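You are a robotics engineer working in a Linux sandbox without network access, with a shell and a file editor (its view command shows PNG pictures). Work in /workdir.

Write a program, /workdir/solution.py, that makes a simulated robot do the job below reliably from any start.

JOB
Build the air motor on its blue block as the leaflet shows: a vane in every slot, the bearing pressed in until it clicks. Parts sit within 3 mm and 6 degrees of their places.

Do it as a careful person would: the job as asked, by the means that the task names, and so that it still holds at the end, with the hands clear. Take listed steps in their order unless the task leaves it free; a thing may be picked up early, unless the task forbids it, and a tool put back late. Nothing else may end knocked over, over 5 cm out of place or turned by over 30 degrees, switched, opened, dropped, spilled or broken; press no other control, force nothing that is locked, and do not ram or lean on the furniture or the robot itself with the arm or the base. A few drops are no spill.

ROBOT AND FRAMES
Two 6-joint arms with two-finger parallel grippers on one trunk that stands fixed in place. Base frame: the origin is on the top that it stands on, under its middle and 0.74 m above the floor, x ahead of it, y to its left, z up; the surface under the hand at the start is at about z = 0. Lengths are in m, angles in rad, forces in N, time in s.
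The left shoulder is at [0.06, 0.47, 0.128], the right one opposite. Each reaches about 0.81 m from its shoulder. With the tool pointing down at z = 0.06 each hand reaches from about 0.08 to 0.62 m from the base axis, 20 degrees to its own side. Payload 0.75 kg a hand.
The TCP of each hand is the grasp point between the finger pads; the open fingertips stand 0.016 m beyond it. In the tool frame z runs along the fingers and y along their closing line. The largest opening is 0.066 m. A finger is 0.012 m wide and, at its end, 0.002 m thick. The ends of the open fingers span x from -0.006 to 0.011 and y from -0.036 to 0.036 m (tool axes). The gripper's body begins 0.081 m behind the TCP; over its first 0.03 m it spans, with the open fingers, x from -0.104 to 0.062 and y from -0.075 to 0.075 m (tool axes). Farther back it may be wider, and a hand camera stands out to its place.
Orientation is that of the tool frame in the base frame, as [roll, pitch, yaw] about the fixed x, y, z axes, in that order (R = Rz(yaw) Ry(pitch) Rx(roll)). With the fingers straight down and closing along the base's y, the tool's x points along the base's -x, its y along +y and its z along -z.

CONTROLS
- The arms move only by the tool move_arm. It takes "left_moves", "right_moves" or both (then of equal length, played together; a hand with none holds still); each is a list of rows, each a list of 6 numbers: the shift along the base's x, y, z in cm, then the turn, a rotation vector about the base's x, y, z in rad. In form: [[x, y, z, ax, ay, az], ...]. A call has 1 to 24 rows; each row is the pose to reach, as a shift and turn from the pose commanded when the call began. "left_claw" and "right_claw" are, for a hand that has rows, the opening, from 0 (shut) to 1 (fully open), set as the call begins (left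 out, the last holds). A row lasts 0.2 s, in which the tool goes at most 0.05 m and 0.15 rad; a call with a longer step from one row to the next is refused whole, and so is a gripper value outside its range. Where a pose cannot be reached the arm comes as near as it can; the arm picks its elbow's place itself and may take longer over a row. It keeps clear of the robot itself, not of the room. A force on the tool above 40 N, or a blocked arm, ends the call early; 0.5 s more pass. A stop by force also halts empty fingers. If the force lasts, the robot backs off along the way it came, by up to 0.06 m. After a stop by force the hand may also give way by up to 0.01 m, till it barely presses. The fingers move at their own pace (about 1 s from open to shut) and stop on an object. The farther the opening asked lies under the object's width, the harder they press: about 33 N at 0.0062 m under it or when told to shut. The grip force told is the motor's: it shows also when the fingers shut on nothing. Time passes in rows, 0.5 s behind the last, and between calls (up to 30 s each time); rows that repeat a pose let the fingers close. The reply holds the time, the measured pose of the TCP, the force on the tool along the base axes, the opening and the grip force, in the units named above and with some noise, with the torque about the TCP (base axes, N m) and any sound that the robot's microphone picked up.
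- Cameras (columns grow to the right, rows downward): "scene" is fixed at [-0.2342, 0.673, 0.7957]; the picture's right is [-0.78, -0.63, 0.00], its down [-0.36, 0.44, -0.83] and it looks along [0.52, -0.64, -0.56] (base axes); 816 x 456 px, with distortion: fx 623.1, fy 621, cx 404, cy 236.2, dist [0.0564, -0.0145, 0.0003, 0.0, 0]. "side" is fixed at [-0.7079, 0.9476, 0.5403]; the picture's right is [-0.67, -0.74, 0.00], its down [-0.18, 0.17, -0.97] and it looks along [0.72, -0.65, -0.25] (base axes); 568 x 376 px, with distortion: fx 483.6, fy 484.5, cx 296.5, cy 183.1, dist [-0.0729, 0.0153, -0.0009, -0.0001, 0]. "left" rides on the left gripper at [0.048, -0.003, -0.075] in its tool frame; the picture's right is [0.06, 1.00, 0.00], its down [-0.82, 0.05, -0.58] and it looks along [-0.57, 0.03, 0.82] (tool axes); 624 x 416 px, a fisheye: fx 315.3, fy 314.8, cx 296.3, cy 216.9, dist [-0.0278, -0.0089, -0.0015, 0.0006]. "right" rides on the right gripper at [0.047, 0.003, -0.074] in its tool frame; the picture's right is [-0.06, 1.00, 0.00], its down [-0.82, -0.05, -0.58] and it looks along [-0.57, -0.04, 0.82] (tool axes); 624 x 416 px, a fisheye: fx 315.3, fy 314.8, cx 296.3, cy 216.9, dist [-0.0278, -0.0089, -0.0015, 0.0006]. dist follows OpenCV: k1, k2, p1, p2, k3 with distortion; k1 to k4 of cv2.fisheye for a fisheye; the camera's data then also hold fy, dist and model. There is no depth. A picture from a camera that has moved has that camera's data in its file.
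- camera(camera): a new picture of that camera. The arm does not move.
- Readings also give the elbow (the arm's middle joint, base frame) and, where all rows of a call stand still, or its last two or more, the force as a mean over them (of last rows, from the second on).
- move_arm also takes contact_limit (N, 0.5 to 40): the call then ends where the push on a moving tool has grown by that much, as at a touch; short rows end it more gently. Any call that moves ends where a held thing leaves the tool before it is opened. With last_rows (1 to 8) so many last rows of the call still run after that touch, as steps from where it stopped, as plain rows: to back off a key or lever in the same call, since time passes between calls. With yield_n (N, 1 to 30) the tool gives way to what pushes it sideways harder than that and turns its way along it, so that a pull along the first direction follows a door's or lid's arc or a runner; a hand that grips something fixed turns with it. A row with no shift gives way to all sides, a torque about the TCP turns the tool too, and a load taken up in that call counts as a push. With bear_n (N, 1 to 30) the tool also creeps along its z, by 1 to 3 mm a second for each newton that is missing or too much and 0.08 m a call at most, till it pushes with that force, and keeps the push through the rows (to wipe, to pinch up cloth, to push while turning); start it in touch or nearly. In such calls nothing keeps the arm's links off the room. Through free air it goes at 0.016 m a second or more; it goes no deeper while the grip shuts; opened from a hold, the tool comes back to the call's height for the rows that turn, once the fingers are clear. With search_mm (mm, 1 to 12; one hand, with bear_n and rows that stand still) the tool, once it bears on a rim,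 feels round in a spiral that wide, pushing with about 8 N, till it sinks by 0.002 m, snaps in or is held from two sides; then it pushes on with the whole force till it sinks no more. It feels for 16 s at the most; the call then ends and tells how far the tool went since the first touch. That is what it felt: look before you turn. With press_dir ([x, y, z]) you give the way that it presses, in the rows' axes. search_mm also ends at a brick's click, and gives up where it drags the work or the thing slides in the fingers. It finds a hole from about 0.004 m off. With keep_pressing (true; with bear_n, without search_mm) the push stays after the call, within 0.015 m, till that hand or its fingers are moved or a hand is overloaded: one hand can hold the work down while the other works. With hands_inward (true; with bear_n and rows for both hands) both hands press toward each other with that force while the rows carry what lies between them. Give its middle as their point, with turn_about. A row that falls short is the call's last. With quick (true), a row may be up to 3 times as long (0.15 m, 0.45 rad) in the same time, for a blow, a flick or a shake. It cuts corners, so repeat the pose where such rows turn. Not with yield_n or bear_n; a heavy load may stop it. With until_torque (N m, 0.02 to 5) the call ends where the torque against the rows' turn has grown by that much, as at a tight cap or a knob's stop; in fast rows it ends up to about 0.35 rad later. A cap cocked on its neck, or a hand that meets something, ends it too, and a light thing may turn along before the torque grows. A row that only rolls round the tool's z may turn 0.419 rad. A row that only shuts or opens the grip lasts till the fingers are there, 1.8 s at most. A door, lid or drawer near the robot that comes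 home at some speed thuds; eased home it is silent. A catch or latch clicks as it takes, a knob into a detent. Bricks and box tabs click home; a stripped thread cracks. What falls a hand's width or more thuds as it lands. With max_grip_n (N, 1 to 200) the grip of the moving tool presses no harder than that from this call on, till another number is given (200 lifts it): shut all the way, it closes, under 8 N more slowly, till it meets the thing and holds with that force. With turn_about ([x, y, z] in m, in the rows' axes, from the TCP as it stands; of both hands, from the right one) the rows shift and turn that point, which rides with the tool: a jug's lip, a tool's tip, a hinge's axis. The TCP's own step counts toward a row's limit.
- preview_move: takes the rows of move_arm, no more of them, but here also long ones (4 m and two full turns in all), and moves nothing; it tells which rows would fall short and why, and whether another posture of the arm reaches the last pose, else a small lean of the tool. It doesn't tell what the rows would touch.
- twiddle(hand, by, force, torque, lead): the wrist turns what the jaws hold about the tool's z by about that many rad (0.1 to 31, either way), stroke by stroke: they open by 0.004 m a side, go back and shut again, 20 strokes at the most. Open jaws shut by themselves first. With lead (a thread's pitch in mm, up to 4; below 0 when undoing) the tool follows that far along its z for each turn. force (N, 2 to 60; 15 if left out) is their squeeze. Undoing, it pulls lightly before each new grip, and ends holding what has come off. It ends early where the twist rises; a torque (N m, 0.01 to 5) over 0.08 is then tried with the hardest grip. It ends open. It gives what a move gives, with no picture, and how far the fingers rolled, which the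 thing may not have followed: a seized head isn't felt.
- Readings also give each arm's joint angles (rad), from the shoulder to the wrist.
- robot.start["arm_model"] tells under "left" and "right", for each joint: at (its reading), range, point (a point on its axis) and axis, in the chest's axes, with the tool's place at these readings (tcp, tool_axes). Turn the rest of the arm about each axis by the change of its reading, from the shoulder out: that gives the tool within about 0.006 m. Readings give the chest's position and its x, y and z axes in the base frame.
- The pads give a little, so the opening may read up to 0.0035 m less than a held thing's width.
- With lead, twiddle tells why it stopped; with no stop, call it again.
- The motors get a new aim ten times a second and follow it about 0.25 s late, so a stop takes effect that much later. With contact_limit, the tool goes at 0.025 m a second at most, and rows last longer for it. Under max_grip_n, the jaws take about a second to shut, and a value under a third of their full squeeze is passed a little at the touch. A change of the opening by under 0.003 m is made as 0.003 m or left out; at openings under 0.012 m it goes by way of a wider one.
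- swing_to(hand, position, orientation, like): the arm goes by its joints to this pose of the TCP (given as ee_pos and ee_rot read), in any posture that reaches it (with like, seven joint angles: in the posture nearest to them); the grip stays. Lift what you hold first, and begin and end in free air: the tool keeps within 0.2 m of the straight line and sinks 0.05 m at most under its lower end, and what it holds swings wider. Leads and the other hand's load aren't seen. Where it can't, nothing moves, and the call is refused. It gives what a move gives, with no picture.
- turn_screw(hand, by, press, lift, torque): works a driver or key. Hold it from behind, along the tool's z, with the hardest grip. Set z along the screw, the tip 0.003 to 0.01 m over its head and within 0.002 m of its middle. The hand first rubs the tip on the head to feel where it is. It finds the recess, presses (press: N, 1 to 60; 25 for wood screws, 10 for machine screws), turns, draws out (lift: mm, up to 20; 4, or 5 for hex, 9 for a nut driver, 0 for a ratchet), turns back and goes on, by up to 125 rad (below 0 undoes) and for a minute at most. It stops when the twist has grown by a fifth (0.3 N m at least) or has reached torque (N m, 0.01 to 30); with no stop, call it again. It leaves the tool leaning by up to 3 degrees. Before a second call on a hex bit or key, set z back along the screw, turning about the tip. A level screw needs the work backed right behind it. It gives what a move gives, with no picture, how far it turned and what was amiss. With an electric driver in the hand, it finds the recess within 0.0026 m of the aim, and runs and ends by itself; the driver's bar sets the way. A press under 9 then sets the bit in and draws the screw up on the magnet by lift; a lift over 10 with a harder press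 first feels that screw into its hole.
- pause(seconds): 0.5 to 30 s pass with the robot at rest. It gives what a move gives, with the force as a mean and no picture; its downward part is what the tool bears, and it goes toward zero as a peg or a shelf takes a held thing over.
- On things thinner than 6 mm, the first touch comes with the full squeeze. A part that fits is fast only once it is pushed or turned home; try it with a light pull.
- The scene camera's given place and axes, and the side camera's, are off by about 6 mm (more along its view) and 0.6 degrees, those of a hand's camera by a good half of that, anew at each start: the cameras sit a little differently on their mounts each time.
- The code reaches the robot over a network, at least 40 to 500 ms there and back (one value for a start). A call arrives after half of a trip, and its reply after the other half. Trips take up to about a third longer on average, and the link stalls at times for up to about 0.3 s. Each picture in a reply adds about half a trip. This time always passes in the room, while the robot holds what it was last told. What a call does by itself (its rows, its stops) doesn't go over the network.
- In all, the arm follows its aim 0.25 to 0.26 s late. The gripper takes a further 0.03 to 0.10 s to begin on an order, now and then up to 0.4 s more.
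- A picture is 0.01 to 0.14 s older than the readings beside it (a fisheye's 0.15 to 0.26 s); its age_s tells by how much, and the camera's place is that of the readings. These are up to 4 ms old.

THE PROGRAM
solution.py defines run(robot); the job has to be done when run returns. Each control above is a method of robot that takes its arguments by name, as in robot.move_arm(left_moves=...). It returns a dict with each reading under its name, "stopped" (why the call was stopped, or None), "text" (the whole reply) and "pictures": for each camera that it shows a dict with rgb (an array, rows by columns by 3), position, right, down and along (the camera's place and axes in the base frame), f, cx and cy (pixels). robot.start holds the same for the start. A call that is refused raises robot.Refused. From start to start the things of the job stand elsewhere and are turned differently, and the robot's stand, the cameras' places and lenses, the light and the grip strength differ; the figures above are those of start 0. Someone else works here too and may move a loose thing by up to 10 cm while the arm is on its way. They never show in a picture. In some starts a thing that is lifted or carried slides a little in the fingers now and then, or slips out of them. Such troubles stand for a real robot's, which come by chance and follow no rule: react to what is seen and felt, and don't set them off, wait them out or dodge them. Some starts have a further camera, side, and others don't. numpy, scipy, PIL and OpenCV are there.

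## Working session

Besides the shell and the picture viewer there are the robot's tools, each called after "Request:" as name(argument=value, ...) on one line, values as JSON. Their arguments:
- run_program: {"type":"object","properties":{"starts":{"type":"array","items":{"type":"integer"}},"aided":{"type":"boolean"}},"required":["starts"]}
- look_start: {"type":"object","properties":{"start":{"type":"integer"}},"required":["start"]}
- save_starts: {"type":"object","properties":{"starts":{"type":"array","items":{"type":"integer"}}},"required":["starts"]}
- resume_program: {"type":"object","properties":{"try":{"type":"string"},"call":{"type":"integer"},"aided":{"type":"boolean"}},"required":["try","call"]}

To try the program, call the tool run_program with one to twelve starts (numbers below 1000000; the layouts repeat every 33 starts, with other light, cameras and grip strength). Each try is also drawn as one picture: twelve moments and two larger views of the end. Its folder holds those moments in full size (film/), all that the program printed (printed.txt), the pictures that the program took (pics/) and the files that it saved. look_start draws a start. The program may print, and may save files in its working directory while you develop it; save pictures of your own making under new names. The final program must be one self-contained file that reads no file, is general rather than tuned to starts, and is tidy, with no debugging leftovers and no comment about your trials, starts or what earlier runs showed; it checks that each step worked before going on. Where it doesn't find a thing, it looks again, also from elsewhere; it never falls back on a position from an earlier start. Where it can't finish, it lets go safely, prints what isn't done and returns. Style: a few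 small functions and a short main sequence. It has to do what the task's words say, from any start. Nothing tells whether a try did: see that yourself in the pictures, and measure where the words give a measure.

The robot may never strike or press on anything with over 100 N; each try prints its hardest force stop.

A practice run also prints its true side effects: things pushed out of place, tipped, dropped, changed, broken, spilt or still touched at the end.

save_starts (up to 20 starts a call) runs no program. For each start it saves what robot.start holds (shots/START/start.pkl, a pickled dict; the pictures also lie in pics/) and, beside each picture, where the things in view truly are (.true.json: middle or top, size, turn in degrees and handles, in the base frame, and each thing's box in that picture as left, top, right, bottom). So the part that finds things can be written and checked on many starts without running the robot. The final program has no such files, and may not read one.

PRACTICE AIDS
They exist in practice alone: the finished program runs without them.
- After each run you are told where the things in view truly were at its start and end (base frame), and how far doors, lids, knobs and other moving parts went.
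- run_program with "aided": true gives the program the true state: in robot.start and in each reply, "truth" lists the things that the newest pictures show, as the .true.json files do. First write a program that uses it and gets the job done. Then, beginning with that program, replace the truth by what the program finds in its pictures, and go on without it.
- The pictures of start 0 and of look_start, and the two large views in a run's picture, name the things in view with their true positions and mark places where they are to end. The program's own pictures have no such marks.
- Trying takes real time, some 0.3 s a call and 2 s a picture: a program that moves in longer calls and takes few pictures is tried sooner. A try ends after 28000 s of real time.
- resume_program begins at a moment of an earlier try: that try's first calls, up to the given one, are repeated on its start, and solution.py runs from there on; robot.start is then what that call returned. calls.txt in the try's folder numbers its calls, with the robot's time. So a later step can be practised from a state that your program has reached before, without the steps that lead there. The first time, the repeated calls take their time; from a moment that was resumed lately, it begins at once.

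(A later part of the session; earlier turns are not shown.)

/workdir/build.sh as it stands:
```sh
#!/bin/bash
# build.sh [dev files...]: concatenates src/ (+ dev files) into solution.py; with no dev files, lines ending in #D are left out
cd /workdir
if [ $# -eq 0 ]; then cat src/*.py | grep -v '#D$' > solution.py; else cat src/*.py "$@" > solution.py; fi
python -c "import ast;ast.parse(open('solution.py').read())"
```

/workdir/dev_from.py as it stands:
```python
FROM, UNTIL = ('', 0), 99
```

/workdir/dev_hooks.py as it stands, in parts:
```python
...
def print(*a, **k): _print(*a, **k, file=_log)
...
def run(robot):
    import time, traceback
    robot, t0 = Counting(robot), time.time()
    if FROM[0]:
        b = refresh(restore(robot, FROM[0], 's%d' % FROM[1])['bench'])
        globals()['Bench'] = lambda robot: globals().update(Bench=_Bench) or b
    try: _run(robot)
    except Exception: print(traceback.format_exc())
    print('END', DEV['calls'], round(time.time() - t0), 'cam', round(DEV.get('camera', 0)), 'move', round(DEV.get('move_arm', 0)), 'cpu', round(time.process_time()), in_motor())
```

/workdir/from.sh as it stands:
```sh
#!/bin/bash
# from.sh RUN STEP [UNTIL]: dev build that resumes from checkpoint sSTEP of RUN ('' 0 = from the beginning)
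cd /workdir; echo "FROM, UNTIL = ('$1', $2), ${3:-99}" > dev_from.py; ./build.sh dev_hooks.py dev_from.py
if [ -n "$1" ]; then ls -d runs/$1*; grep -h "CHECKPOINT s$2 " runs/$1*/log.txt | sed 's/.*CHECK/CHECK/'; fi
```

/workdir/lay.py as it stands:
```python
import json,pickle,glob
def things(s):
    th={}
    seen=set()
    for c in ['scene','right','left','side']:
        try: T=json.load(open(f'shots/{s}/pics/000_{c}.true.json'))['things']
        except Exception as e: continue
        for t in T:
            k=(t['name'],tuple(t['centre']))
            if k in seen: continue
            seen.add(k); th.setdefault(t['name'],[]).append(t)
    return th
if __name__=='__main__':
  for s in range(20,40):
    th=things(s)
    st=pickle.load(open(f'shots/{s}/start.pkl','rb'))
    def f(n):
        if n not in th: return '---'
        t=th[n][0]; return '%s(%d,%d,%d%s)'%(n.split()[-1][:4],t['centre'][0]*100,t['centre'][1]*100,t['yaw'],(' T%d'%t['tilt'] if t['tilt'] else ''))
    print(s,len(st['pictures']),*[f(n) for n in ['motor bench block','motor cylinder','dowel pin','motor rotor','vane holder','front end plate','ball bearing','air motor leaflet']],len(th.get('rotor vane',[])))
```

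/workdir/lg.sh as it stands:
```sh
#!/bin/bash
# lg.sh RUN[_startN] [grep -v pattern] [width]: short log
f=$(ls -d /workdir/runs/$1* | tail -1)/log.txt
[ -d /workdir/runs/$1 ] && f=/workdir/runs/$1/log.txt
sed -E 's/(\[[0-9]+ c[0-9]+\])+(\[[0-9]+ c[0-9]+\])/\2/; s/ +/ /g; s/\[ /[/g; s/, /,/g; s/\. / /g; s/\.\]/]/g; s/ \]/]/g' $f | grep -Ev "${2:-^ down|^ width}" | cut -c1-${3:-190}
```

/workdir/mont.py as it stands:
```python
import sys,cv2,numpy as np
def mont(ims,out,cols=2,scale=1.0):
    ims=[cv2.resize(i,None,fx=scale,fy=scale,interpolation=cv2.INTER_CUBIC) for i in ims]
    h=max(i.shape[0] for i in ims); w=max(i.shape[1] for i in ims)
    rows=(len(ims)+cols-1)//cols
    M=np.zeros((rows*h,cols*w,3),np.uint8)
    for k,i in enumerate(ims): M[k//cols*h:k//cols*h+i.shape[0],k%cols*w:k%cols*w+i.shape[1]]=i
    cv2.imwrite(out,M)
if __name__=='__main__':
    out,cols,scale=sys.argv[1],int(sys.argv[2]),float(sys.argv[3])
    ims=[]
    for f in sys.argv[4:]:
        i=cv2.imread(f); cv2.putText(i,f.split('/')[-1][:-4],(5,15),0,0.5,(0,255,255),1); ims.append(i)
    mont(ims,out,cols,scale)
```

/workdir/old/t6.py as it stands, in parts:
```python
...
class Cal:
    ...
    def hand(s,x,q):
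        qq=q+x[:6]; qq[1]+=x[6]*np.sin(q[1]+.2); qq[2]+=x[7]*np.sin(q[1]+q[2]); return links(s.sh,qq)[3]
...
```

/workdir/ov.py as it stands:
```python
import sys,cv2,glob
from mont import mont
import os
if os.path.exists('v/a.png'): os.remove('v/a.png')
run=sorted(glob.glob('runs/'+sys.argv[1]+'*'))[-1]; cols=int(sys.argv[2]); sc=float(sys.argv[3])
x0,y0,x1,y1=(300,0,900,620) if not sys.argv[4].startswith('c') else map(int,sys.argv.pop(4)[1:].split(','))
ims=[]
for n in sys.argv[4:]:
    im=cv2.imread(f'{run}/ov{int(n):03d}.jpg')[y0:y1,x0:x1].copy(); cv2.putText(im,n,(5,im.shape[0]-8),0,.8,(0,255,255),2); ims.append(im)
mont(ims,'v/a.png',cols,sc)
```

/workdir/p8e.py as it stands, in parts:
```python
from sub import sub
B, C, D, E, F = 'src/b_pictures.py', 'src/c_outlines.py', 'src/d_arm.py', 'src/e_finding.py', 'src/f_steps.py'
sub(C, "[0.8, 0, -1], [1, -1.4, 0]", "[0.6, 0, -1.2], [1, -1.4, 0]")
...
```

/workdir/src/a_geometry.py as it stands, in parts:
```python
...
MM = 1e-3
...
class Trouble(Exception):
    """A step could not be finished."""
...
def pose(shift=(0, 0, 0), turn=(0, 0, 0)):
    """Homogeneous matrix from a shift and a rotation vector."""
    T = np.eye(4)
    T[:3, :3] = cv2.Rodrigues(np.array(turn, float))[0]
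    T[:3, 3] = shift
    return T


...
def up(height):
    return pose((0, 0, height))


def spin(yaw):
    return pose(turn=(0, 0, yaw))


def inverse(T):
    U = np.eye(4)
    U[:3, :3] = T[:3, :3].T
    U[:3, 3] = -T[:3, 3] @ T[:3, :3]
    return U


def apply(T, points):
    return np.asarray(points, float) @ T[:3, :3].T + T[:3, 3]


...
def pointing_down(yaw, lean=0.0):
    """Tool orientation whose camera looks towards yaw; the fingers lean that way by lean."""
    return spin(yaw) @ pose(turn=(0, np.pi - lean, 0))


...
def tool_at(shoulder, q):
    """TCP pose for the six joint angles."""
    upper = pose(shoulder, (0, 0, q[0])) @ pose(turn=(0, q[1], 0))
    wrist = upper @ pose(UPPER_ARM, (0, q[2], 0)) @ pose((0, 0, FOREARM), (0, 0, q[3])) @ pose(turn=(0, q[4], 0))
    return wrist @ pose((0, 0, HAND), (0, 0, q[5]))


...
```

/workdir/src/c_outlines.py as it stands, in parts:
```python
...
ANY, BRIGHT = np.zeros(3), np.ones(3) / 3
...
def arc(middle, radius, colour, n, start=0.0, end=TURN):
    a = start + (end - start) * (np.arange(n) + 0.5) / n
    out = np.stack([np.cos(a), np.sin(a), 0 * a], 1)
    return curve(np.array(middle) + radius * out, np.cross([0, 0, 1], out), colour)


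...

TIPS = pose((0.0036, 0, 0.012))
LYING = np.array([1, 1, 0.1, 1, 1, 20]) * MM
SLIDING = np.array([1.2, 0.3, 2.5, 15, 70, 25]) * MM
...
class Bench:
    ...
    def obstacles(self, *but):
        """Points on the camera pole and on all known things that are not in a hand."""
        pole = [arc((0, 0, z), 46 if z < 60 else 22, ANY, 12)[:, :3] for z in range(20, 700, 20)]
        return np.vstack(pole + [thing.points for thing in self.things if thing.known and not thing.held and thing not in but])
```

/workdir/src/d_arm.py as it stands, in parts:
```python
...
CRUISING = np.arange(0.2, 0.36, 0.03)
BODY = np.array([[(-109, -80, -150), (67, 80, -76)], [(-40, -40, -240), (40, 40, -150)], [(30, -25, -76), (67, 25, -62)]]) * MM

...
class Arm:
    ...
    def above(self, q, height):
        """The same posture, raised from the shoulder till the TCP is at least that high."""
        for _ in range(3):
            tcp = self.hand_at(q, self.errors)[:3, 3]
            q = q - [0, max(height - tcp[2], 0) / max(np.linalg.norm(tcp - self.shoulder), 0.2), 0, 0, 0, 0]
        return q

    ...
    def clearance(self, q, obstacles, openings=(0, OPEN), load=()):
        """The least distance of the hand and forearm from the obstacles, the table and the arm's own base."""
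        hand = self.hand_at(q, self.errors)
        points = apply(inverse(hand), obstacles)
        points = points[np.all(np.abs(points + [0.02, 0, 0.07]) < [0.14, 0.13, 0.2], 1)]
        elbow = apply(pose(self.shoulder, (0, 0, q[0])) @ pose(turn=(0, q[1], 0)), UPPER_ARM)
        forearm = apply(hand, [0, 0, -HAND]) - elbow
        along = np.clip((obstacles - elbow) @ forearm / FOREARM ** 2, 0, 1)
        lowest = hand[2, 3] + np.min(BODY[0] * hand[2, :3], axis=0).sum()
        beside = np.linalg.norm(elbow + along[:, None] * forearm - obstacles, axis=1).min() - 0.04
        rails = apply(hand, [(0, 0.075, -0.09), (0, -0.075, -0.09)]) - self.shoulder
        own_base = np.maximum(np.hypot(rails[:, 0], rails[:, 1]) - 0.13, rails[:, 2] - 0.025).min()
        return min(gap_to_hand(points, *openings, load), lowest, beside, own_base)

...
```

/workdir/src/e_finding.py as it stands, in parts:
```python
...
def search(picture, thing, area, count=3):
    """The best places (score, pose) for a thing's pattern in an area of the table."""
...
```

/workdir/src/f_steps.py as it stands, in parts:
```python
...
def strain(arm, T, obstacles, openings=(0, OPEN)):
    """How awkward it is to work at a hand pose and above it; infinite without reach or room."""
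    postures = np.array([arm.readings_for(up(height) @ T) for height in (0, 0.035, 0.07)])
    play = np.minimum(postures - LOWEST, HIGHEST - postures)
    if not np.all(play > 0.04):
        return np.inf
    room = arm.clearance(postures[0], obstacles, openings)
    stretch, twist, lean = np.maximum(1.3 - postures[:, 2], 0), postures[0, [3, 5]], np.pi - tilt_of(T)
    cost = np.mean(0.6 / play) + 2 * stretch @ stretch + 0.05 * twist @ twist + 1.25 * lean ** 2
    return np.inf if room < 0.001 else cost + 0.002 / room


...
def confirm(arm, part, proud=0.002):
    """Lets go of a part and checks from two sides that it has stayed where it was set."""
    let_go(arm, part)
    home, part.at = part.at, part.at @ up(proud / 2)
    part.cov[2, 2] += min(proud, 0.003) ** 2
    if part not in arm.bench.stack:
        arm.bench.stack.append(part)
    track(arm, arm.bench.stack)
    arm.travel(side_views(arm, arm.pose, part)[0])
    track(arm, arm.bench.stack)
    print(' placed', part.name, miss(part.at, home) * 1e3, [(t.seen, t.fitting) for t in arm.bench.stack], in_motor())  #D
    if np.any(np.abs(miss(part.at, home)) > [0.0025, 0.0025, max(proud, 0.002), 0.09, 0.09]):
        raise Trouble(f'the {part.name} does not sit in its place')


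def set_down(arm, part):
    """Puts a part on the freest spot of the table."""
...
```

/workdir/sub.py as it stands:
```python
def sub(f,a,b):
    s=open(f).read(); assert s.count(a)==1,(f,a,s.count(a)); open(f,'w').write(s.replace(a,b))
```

```bash
cd /workdir && cat > t25.py <<'EOF'
from lib import *
from scipy.optimize import least_squares
D = []
for l in open('runs/049_start4/log.txt'):
    if 'body' not in l: continue
    w = l.split(); r = float(re.search(r'\(([\d.]+)\)', l)[1])
    if w[0] == 'down':
        yaw = float(w[1]); T = pose((0, -r, .05)) @ pointing_down(np.radians(yaw))
    elif w[0] == 'z': T = pose((0, -r, float(w[1]))) @ pointing_down(np.radians(float(w[3])))
    else: T = pose((0, -r, float(w[5]))) @ spin(np.pi / 2) @ pose(turn=(0, -float(w[1]), 0)) @ pointing_down(np.radians(float(w[3]) - 90))
    D.append((l.split('(')[0], T))
def gaps(p):
    rt, k, z0, a, b, c, zr, zp, rk, zk, rb, zb, wr = p
    zs = np.arange(0.06, 0.5, 0.002); axis = np.stack([-k * np.maximum(zs - z0 * MM, 0), 0 * zs, zs], 1); rad = np.where(zs < z0 * MM, rk, rt) * MM
    base = np.vstack([arc((0, 0, z), r, ANY, 60)[:, :3] for z, r in ((zb, rb), (zb, rb - 8), (zb - 10, rb), (zb - 20, rb))])
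    pts, rad = np.vstack([axis, base]), np.append(rad, np.zeros(len(base)))
    out = []
    for _, T in D:
        P = apply(inverse(T), pts); P[:, 1] = np.abs(P[:, 1])
        rise = np.clip(0.016 - P[:, 2:], 0, 0.08)
        finger = ([-0.0014, 0.033, -0.076] + rise * [-0.36, 0, 0], [0.0086, 0.035, 0.016] + rise * [0.19, 0.45, 0])
        boxes = np.array([[(-a, -75, -zr), (b, 75, -81)], [(-104, -c, -zp), (62, c, -81)], [(-wr, -wr, -240), (wr, wr, -81)]]) * MM
        out.append([(np.linalg.norm(P - np.clip(P, *box), axis=1) - rad).min() for box in (finger, *boxes)])
    return np.array(out) * 1e3
p0 = np.array([20, .33, 90, 20, 20, 12, 111, 111, 25, 100, 46, 45, 30.]); sd = np.array([5, .02, 15, 20, 20, 10, 20, 20, 5, 5, 4, 8, 10])
r = least_squares(lambda z: np.append(gaps(p0 + z * sd).min(1) / 2, z), np.zeros(len(p0)), loss='soft_l1', diff_step=None, x_scale=1)
p = p0 + r.x * sd; print(p); g = gaps(p)
print([(n.strip(), int(x.argmin()), round(x.min())) for (n, _), x in zip(D, g)])
EOF
python t25.py
```

```text
[ 19.64   0.33  90.17  14.59  18.98  14.96 110.21 161.09  30.03 100.    55.77  50.51  30.  ]
[('down -37.5', 0, 0), ('down -30.0', 0, 0), ('down -22.5', 0, 0), ('down -15.0', 0, 0), ('down -7.5', 1, 0), ('down 0.0', 0, 0), ('down 7.5', 0, 0), ('down 15.0', 0, 0), ('down 22.5', 0, 1), ('down 30.0', 0, 0), ('down 37.5', 0, -3), ('down 45.0', 0, -2), ('down 52.5', 0, 0), ('down 60.0', 0, 0), ('down 67.5', 0, 0), ('down 75.0', 2, 1), ('down 82.5', 2, -2), ('down 90.0', 2, 5), ('down 97.5', 2, 8), ('down 105.0', 2, 6), ('down 112.5', 2, 9), ('down 120.0', 2, 5), ('down 127.5', 2, -1), ('down 135.0', 2, 1), ('down 142.5', 0, 0), ('down 150.0', 0, 0), ('down 157.5', 0, -2), ('down 165.0', 0, -3), ('down 172.5', 1, 0), ('down 180.0', 1, -1), ('down 225.0', 0, 0), ('z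 0.02 yaw 45', 0, 0), ('z 0.02 yaw 90', 2, 1), ('z 0.04 yaw 45', 0, 0), ('z 0.04 yaw 90', 2, 7), ('z 0.06 yaw 45', 0, -2), ('z 0.06 yaw 90', 2, 4), ('z 0.10 yaw 45', 0, -3), ('z 0.10 yaw 90', 2, -2), ('z 0.15 yaw 45', 0, -2), ('z 0.15 yaw 90', 0, -3), ('z 0.20 yaw 45', 1, 1), ('z 0.20 yaw 90', 0, -4), ('lean -0.30 yaw 90 z 0.04', 2, 0), ('lean -0.30 yaw 90 z 0.15', 2, 0), ('lean -0.30 yaw 45 z 0.04', 0, -3), ('lean -0.30 yaw 45 z 0.15', 1, 0), ('lean -0.30 yaw 0 z 0.04', 1, 0), ('lean -0.30 yaw 0 z 0.15', 0, -4), ('lean 0.20 yaw 90 z 0.04', 2, -4), ('lean 0.20 yaw 90 z 0.15', 0, -2), ('lean 0.20 yaw 45 z 0.04', 0, 0), ('lean 0.20 yaw 45 z 0.15', 0, -1), ('lean 0.20 yaw 0 z 0.04', 0, 0), ('lean 0.20 yaw 0 z 0.15', 0, 3), ('lean 0.40 yaw 90 z 0.04', 2, -7), ('lean 0.40 yaw 45 z 0.04', 0, 0), ('lean 0.40 yaw 45 z 0.15', 0, 3), ('lean 0.40 yaw 0 z 0.04', 0, 0), ('lean 0.40 yaw 0 z 0.15', 0, 1), ('lean 0.60 yaw 90 z 0.04', 2, -2), ('lean 0.60 yaw 45 z 0.04', 0, 1), ('lean 0.60 yaw 45 z 0.15', 0, 1), ('lean 0.60 yaw 0 z 0.04', 0, 1), ('lean 0.60 yaw 0 z 0.15', 0, 2), ('lean 0.80 yaw 90 z 0.04', 0, 1), ('lean 0.80 yaw 90 z 0.15', 0, 1), ('lean 0.80 yaw 45 z 0.15', 0, 1), ('lean 0.80 yaw 0 z 0.15', 0, 1), ('lean 1.00 yaw 90 z 0.15', 0, 1), ('lean 1.00 yaw 45 z 0.04', 0, 0), ('lean 1.00 yaw 45 z 0.15', 0, 1), ('lean 1.00 yaw 0 z 0.04', 0, 4)]
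```

```bash
cd /workdir && cp -r src src_ctx8 && cat > p1.py <<'EOF'
from sub import sub
sub('src/c_outlines.py', '''        pole = [arc((0, 0, z), 46 if z < 60 else 22, ANY, 12)[:, :3] for z in range(20, 700, 20)]
        return np.vstack(pole + [thing.points for thing in self.things if thing.known and not thing.held and thing not in but])''',
'''        return np.vstack([TRUNK, *[thing.points for thing in self.things if thing.known and not thing.held and thing not in but]])''')
sub('src/c_outlines.py', '''"""Points on the camera pole and on all known things that are not in a hand."""''', '''"""Points on the robot's trunk and on all known things that are not in a hand."""''')
sub('src/c_outlines.py', '''TIPS = pose((0.0036, 0, 0.012))
''', '''TRUNK = np.vstack([arc((-0.33 * np.clip(z - 90, 0, 480), 0, z), 54 if z < 60 else 30 if z < 100 else 22, ANY, 24 if z < 100 else 12)
                   for z in range(10, 700, 20)])[:, :3]
TIPS = pose((0.0036, 0, 0.012))
''')
sub('src/d_arm.py', '''BODY = np.array([[(-109, -80, -150), (67, 80, -76)], [(-40, -40, -240), (40, 40, -150)], [(30, -25, -76), (67, 25, -62)]]) * MM''',
'''BODY = np.array([[(-24, -80, -120), (28, 80, -76)], [(-115, -22, -170), (0, 22, -76)], [(-40, -40, -240), (67, 40, -76)],
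                 [(30, -25, -76), (67, 25, -62)]]) * MM''')
sub('src/d_arm.py', '''np.min(BODY[0] * hand[2, :3], axis=0).sum()''', '''np.min(BODY * hand[2, :3], axis=1).sum(1).min()''')
sub('src/f_steps.py', '''        raise Trouble(f'the {part.name} does not sit in its place')
''', '''        raise Trouble(f'the {part.name} does not sit in its place')
    if proud <= 0.002:
        part.at = up(home[2, 3] - part.at[2, 3]) @ part.at
''')
EOF
PYTHONPATH=. python p1.py && OMP_NUM_THREADS=1 python dry.py $(seq 0 32) 2>&1 | cut -c1-260
```

```text
0 rows 2402 cpu 11 part 10 set_vane/r/z16 | p:r3 c:r3 p:r0 r:r0 v:r3 v:r3 v:r3 v:r3 v:r3 r:r0 v:r3 f:r2 b:r0 r:r0
1 rows 2715 cpu 13 part 8 set_vane/r/z16 | p:l2 c:r0 p:l0 r:l8 r:l2 v:r3 v:r3 v:r3 v:r2 v:r2 v:r2 f:r1 b:r2 r:l0
2 rows 2576 cpu 11 part 8 set_vane/r/z16 | p:r8 c:r3 p:r1 r:r2 v:r3 v:r3 v:r3 v:r3 v:r3 v:r2 f:r1 b:r5 r:r0
3 rows 2450 cpu 11 part 8 set_vane/r/z16 | p:l2 c:l0 p:l2 r:l2 v:r3 v:r3 v:r3 v:r2 v:r2 v:r2 f:r0 b:r2 r:l2
4 rows 2654 cpu 13 pole 0 set_plate/r/z22 part 9 set_vane/r/z16 | p:l6 c:r5 p:r0 r:r3 v:r3 v:r3 v:r3 v:r3 v:r3 v:r5 f:r3 b:r0 r:r0
5 rows 2719 cpu 12 part 10 set_vane/r/z16 | p:l2 c:r2 p:r2 r:r3 v:r3 v:r3 v:r3 r:r3 v:r3 r:r3 v:r3 r:r3 v:r3 f:r3 b:r3 r:l3
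6 rows 2621 cpu 10 part 10 set_vane/r/z16 | p:r6 c:r1 p:r0 r:l9 r:r0 v:r3 v:r3 v:r3 v:r3 v:r3 v:r3 f:r2 b:r0 r:r0
7 rows 2567 cpu 11 part 10 set_vane/r/z16 | p:r8 c:r1 p:r0 r:r0 v:r3 v:r3 v:r3 v:r3 v:r3 r:r0 v:r5 f:r0 b:r0 r:r0
8 rows 2417 cpu 10 part 9 set_vane/r/z16 | p:r6 c:r0 p:r0 r:r5 v:r3 v:r3 v:r3 v:r3 v:r2 v:r2 f:r0 b:r0 r:r0
9 rows 2443 cpu 9 pole 14 set_plate/r/z1 part 9 set_vane/r/z16 | p:l6 c:r3 p:r0 r:l8 v:r3 v:r3 v:r3 v:r3 v:r2 v:r2 f:r0 b:r0 r:r0
10 rows 2541 cpu 10 part 9 set_vane/r/z16 | p:l3 c:l5 p:r1 r:r5 v:r3 v:r3 v:r3 v:r3 v:r2 r:r2 v:r3 f:r1 b:r0 r:r0
11 rows 2424 cpu 9 part 9 set_vane/r/z16 | p:l6 c:r0 p:r0 r:r5 v:r3 v:r3 v:r2 v:r2 v:r2 v:r2 f:r0 b:r0 r:r0
12 rows 2426 cpu 10 part 9 set_vane/r/z16 | p:r2 c:r0 p:r0 r:r9 v:r3 v:r3 v:r3 v:r3 v:r3 v:r2 f:r0 b:r0 r:r0
13 rows 2415 cpu 10 part 9 set_vane/r/z16 | p:l5 c:r1 p:r3 r:r2 v:r3 v:r3 v:r3 v:r2 v:r2 r:r2 v:r2 f:r1 b:r2 r:r2
14 rows 2592 cpu 11 part 10 set_vane/r/z16 | p:r5 c:r0 p:r0 r:l5 v:r3 v:r3 v:r3 v:r3 v:r3 r:r0 v:r5 f:r0 b:r0 r:r0
15 rows 3167 cpu 11 part 9 set_vane/r/z16 | p:l5 c:l3 p:r5 r:l5 v:r5 v:r5 r:l5 v:r5 r:l5 v:r5 r:l5 v:r5 r:l5 v:r5 f:r5 b:r5 r:r6
16 rows 3054 cpu 13 pole 17 set_bearing/l/z1 part 9 set_vane/r/z16 | p:l2 c:l3 p:l0 r:l2 v:r5 v:r5 r:l0 v:r5 r:l0 v:r5 r:l0 v:r5 r:l0 v:r5 f:r5 b:l2 r:l0
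17 rows 3097 cpu 13 pole 12 set_plate/l/z2 part 9 set_vane/r/z16 | p:l2 c:r3 p:r3 r:l2 v:r3 v:r3 v:r5 r:l2 v:r3 r:l2 v:r3 r:l2 v:r3 f:l1 b:r3 r:l0
18 rows 2420 cpu 11 part 8 set_vane/r/z16 | p:l3 c:l5 p:l5 r:r3 v:r3 v:r3 v:r3 v:r2 v:r2 v:r2 f:r1 b:r2 r:r0
19 rows 3154 cpu 12 part 9 set_vane/r/z16 | p:l2 c:r8 p:l3 r:l2 v:l3 v:l5 v:r8 r:l2 v:r8 r:l2 v:r8 r:l2 v:r8 f:l1 b:r8 r:l2
20 rows 2688 cpu 11 part 9 set_vane/r/z16 | p:r8 c:r6 p:r0 r:r0 v:r3 v:r3 v:r3 v:r3 v:r3 r:r0 r:r0 v:r8 f:r3 b:r0 r:r0
21 rows 2573 cpu 11 part 9 set_vane/r/z16 | p:l6 c:r0 p:r0 r:r3 v:r3 v:r3 v:r3 v:r2 v:r2 r:r2 v:r2 f:r0 b:r0 r:r0
22 rows 2592 cpu 11 part 10 set_vane/r/z16 | p:r2 c:r1 p:r0 r:l5 v:r3 v:r3 v:r3 v:r3 v:r3 r:r0 v:r3 f:r1 b:r0 r:r0
23 rows 2909 cpu 11 part 9 set_vane/r/z16 | p:l2 c:l2 p:l1 r:l2 v:r3 v:r5 v:r5 r:l2 v:r5 r:l2 v:r5 r:l2 v:r5 f:r3 b:r5 r:l0
24 rows 2567 cpu 10 part 9 set_vane/r/z16 | p:r8 c:r3 p:r1 r:r2 v:r3 v:r3 v:r3 v:r3 v:r2 v:r2 f:r1 b:r0 r:r0
25 rows 3183 cpu 13 part 10 set_vane/r/z16 | p:l2 c:r3 p:r3 r:l2 v:r3 v:r3 r:l3 v:r3 r:l3 v:r3 r:l3 v:r3 r:l3 v:r3 f:r2 b:r3 r:l2
26 rows 2754 cpu 13 part 10 set_vane/r/z16 | p:l2 c:l3 p:l0 r:l0 v:r3 v:r3 v:r3 v:r2 v:r2 r:l2 v:r2 f:l2 b:r2 r:l0
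27 rows 3041 cpu 12 part 9 set_vane/r/z16 | p:l2 c:l0 p:l3 r:l2 v:r5 v:r6 r:l2 v:r5 r:l2 v:r5 r:l2 v:r5 r:l2 v:r5 f:r5 b:l2 r:l2
28 rows 2506 cpu 11 part 8 set_vane/r/z16 | p:l2 c:l2 p:r0 r:l2 v:r3 v:r3 v:r3 v:r3 v:r2 v:r2 f:l2 b:r0 r:r0
29 rows 2763 cpu 12 part 8 set_vane/r/z16 | p:l2 c:l2 p:r2 r:l0 v:r3 v:r3 v:r3 v:r2 v:r2 r:l2 v:r3 f:r2 b:r2 r:l0
30 rows 3157 cpu 15 part 9 set_vane/r/z16 | p:l2 c:l2 p:l0 r:l2 v:r3 v:r5 v:r5 r:l0 v:r5 r:l0 v:r5 r:l0 r:l0 r:l0 v:r8 f:r3 b:l3 r:l0
31 rows 2385 cpu 10 part 8 set_vane/r/z16 | p:r3 c:r0 p:r0 r:r6 v:r3 v:r3 v:r2 v:r2 v:r3 v:r2 f:r2 b:r0 r:r0
32 rows 2582 cpu 11 part 9 set_vane/r/z16 | p:r9 c:r1 p:r0 r:r2 v:r3 v:r3 v:r3 v:r3 v:r2 v:r3 f:r3 b:r0 r:r0
```

```bash
cd /workdir && cat > p1.py <<'EOF'
from sub import sub
sub('src/d_arm.py', '''        points = apply(inverse(hand), obstacles)
''', '''        points = np.vstack([apply(inverse(hand), obstacles), apply(inverse(tool_at(self.shoulder, q)), TRUNK)])
''')
sub('src/f_steps.py', '''    room = arm.clearance(postures[0], obstacles, openings)
''', '''    room = min(arm.clearance(q, obstacles, openings) for q in (postures[0], arm.above(postures[1], CRUISING[0])))
''')
EOF
PYTHONPATH=. python p1.py && OMP_NUM_THREADS=1 python dry.py 4 9 16 17 2 1 21 22 27 28 2>&1 | cut -c1-260; nproc
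```

```text
4 rows 2163 cpu 12 part 9 set_vane/r/z16 | p:l6 c:r5 p:r0 r:r3 v:r3 v:r3 v:r3 v:r3 v:r3 v:r5 TROUBLE set_plate the front plate is out of reach
9 rows 2443 cpu 14 pole 14 set_plate/r/z1 part 9 set_vane/r/z16 | p:l6 c:r3 p:r0 r:l8 v:r3 v:r3 v:r3 v:r3 v:r2 v:r2 f:r0 b:r0 r:r0
16 rows 3054 cpu 19 pole 17 set_bearing/l/z1 part 9 set_vane/r/z16 | p:l2 c:l3 p:l0 r:l2 v:r5 v:r5 r:l0 v:r5 r:l0 v:r5 r:l0 v:r5 r:l0 v:r5 f:r5 b:l2 r:l0
17 rows 3097 cpu 18 pole 12 set_plate/l/z2 part 9 set_vane/r/z16 | p:l2 c:r3 p:r3 r:l2 v:r3 v:r3 v:r5 r:l2 v:r3 r:l2 v:r3 r:l2 v:r3 f:l1 b:r3 r:l0
2 rows 2576 cpu 14 part 8 set_vane/r/z16 | p:r8 c:r3 p:r1 r:r2 v:r3 v:r3 v:r3 v:r3 v:r3 v:r2 f:r1 b:r5 r:r0
1 rows 2715 cpu 18 part 8 set_vane/r/z16 | p:l2 c:r0 p:l0 r:l8 r:l2 v:r3 v:r3 v:r3 v:r2 v:r2 v:r2 f:r1 b:r2 r:l0
21 rows 2573 cpu 15 part 9 set_vane/r/z16 | p:l6 c:r0 p:r0 r:r3 v:r3 v:r3 v:r3 v:r2 v:r2 r:r2 v:r2 f:r0 b:r0 r:r0
22 rows 2592 cpu 16 part 10 set_vane/r/z16 | p:r2 c:r1 p:r0 r:l5 v:r3 v:r3 v:r3 v:r3 v:r3 r:r0 v:r3 f:r1 b:r0 r:r0
27 rows 3041 cpu 17 part 9 set_vane/r/z16 | p:l2 c:l0 p:l3 r:l2 v:r5 v:r6 r:l2 v:r5 r:l2 v:r5 r:l2 v:r5 r:l2 v:r5 f:r5 b:l2 r:l2
28 rows 2506 cpu 16 part 8 set_vane/r/z16 | p:l2 c:l2 p:r0 r:l2 v:r3 v:r3 v:r3 v:r3 v:r2 v:r2 f:l2 b:r0 r:r0
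2
```

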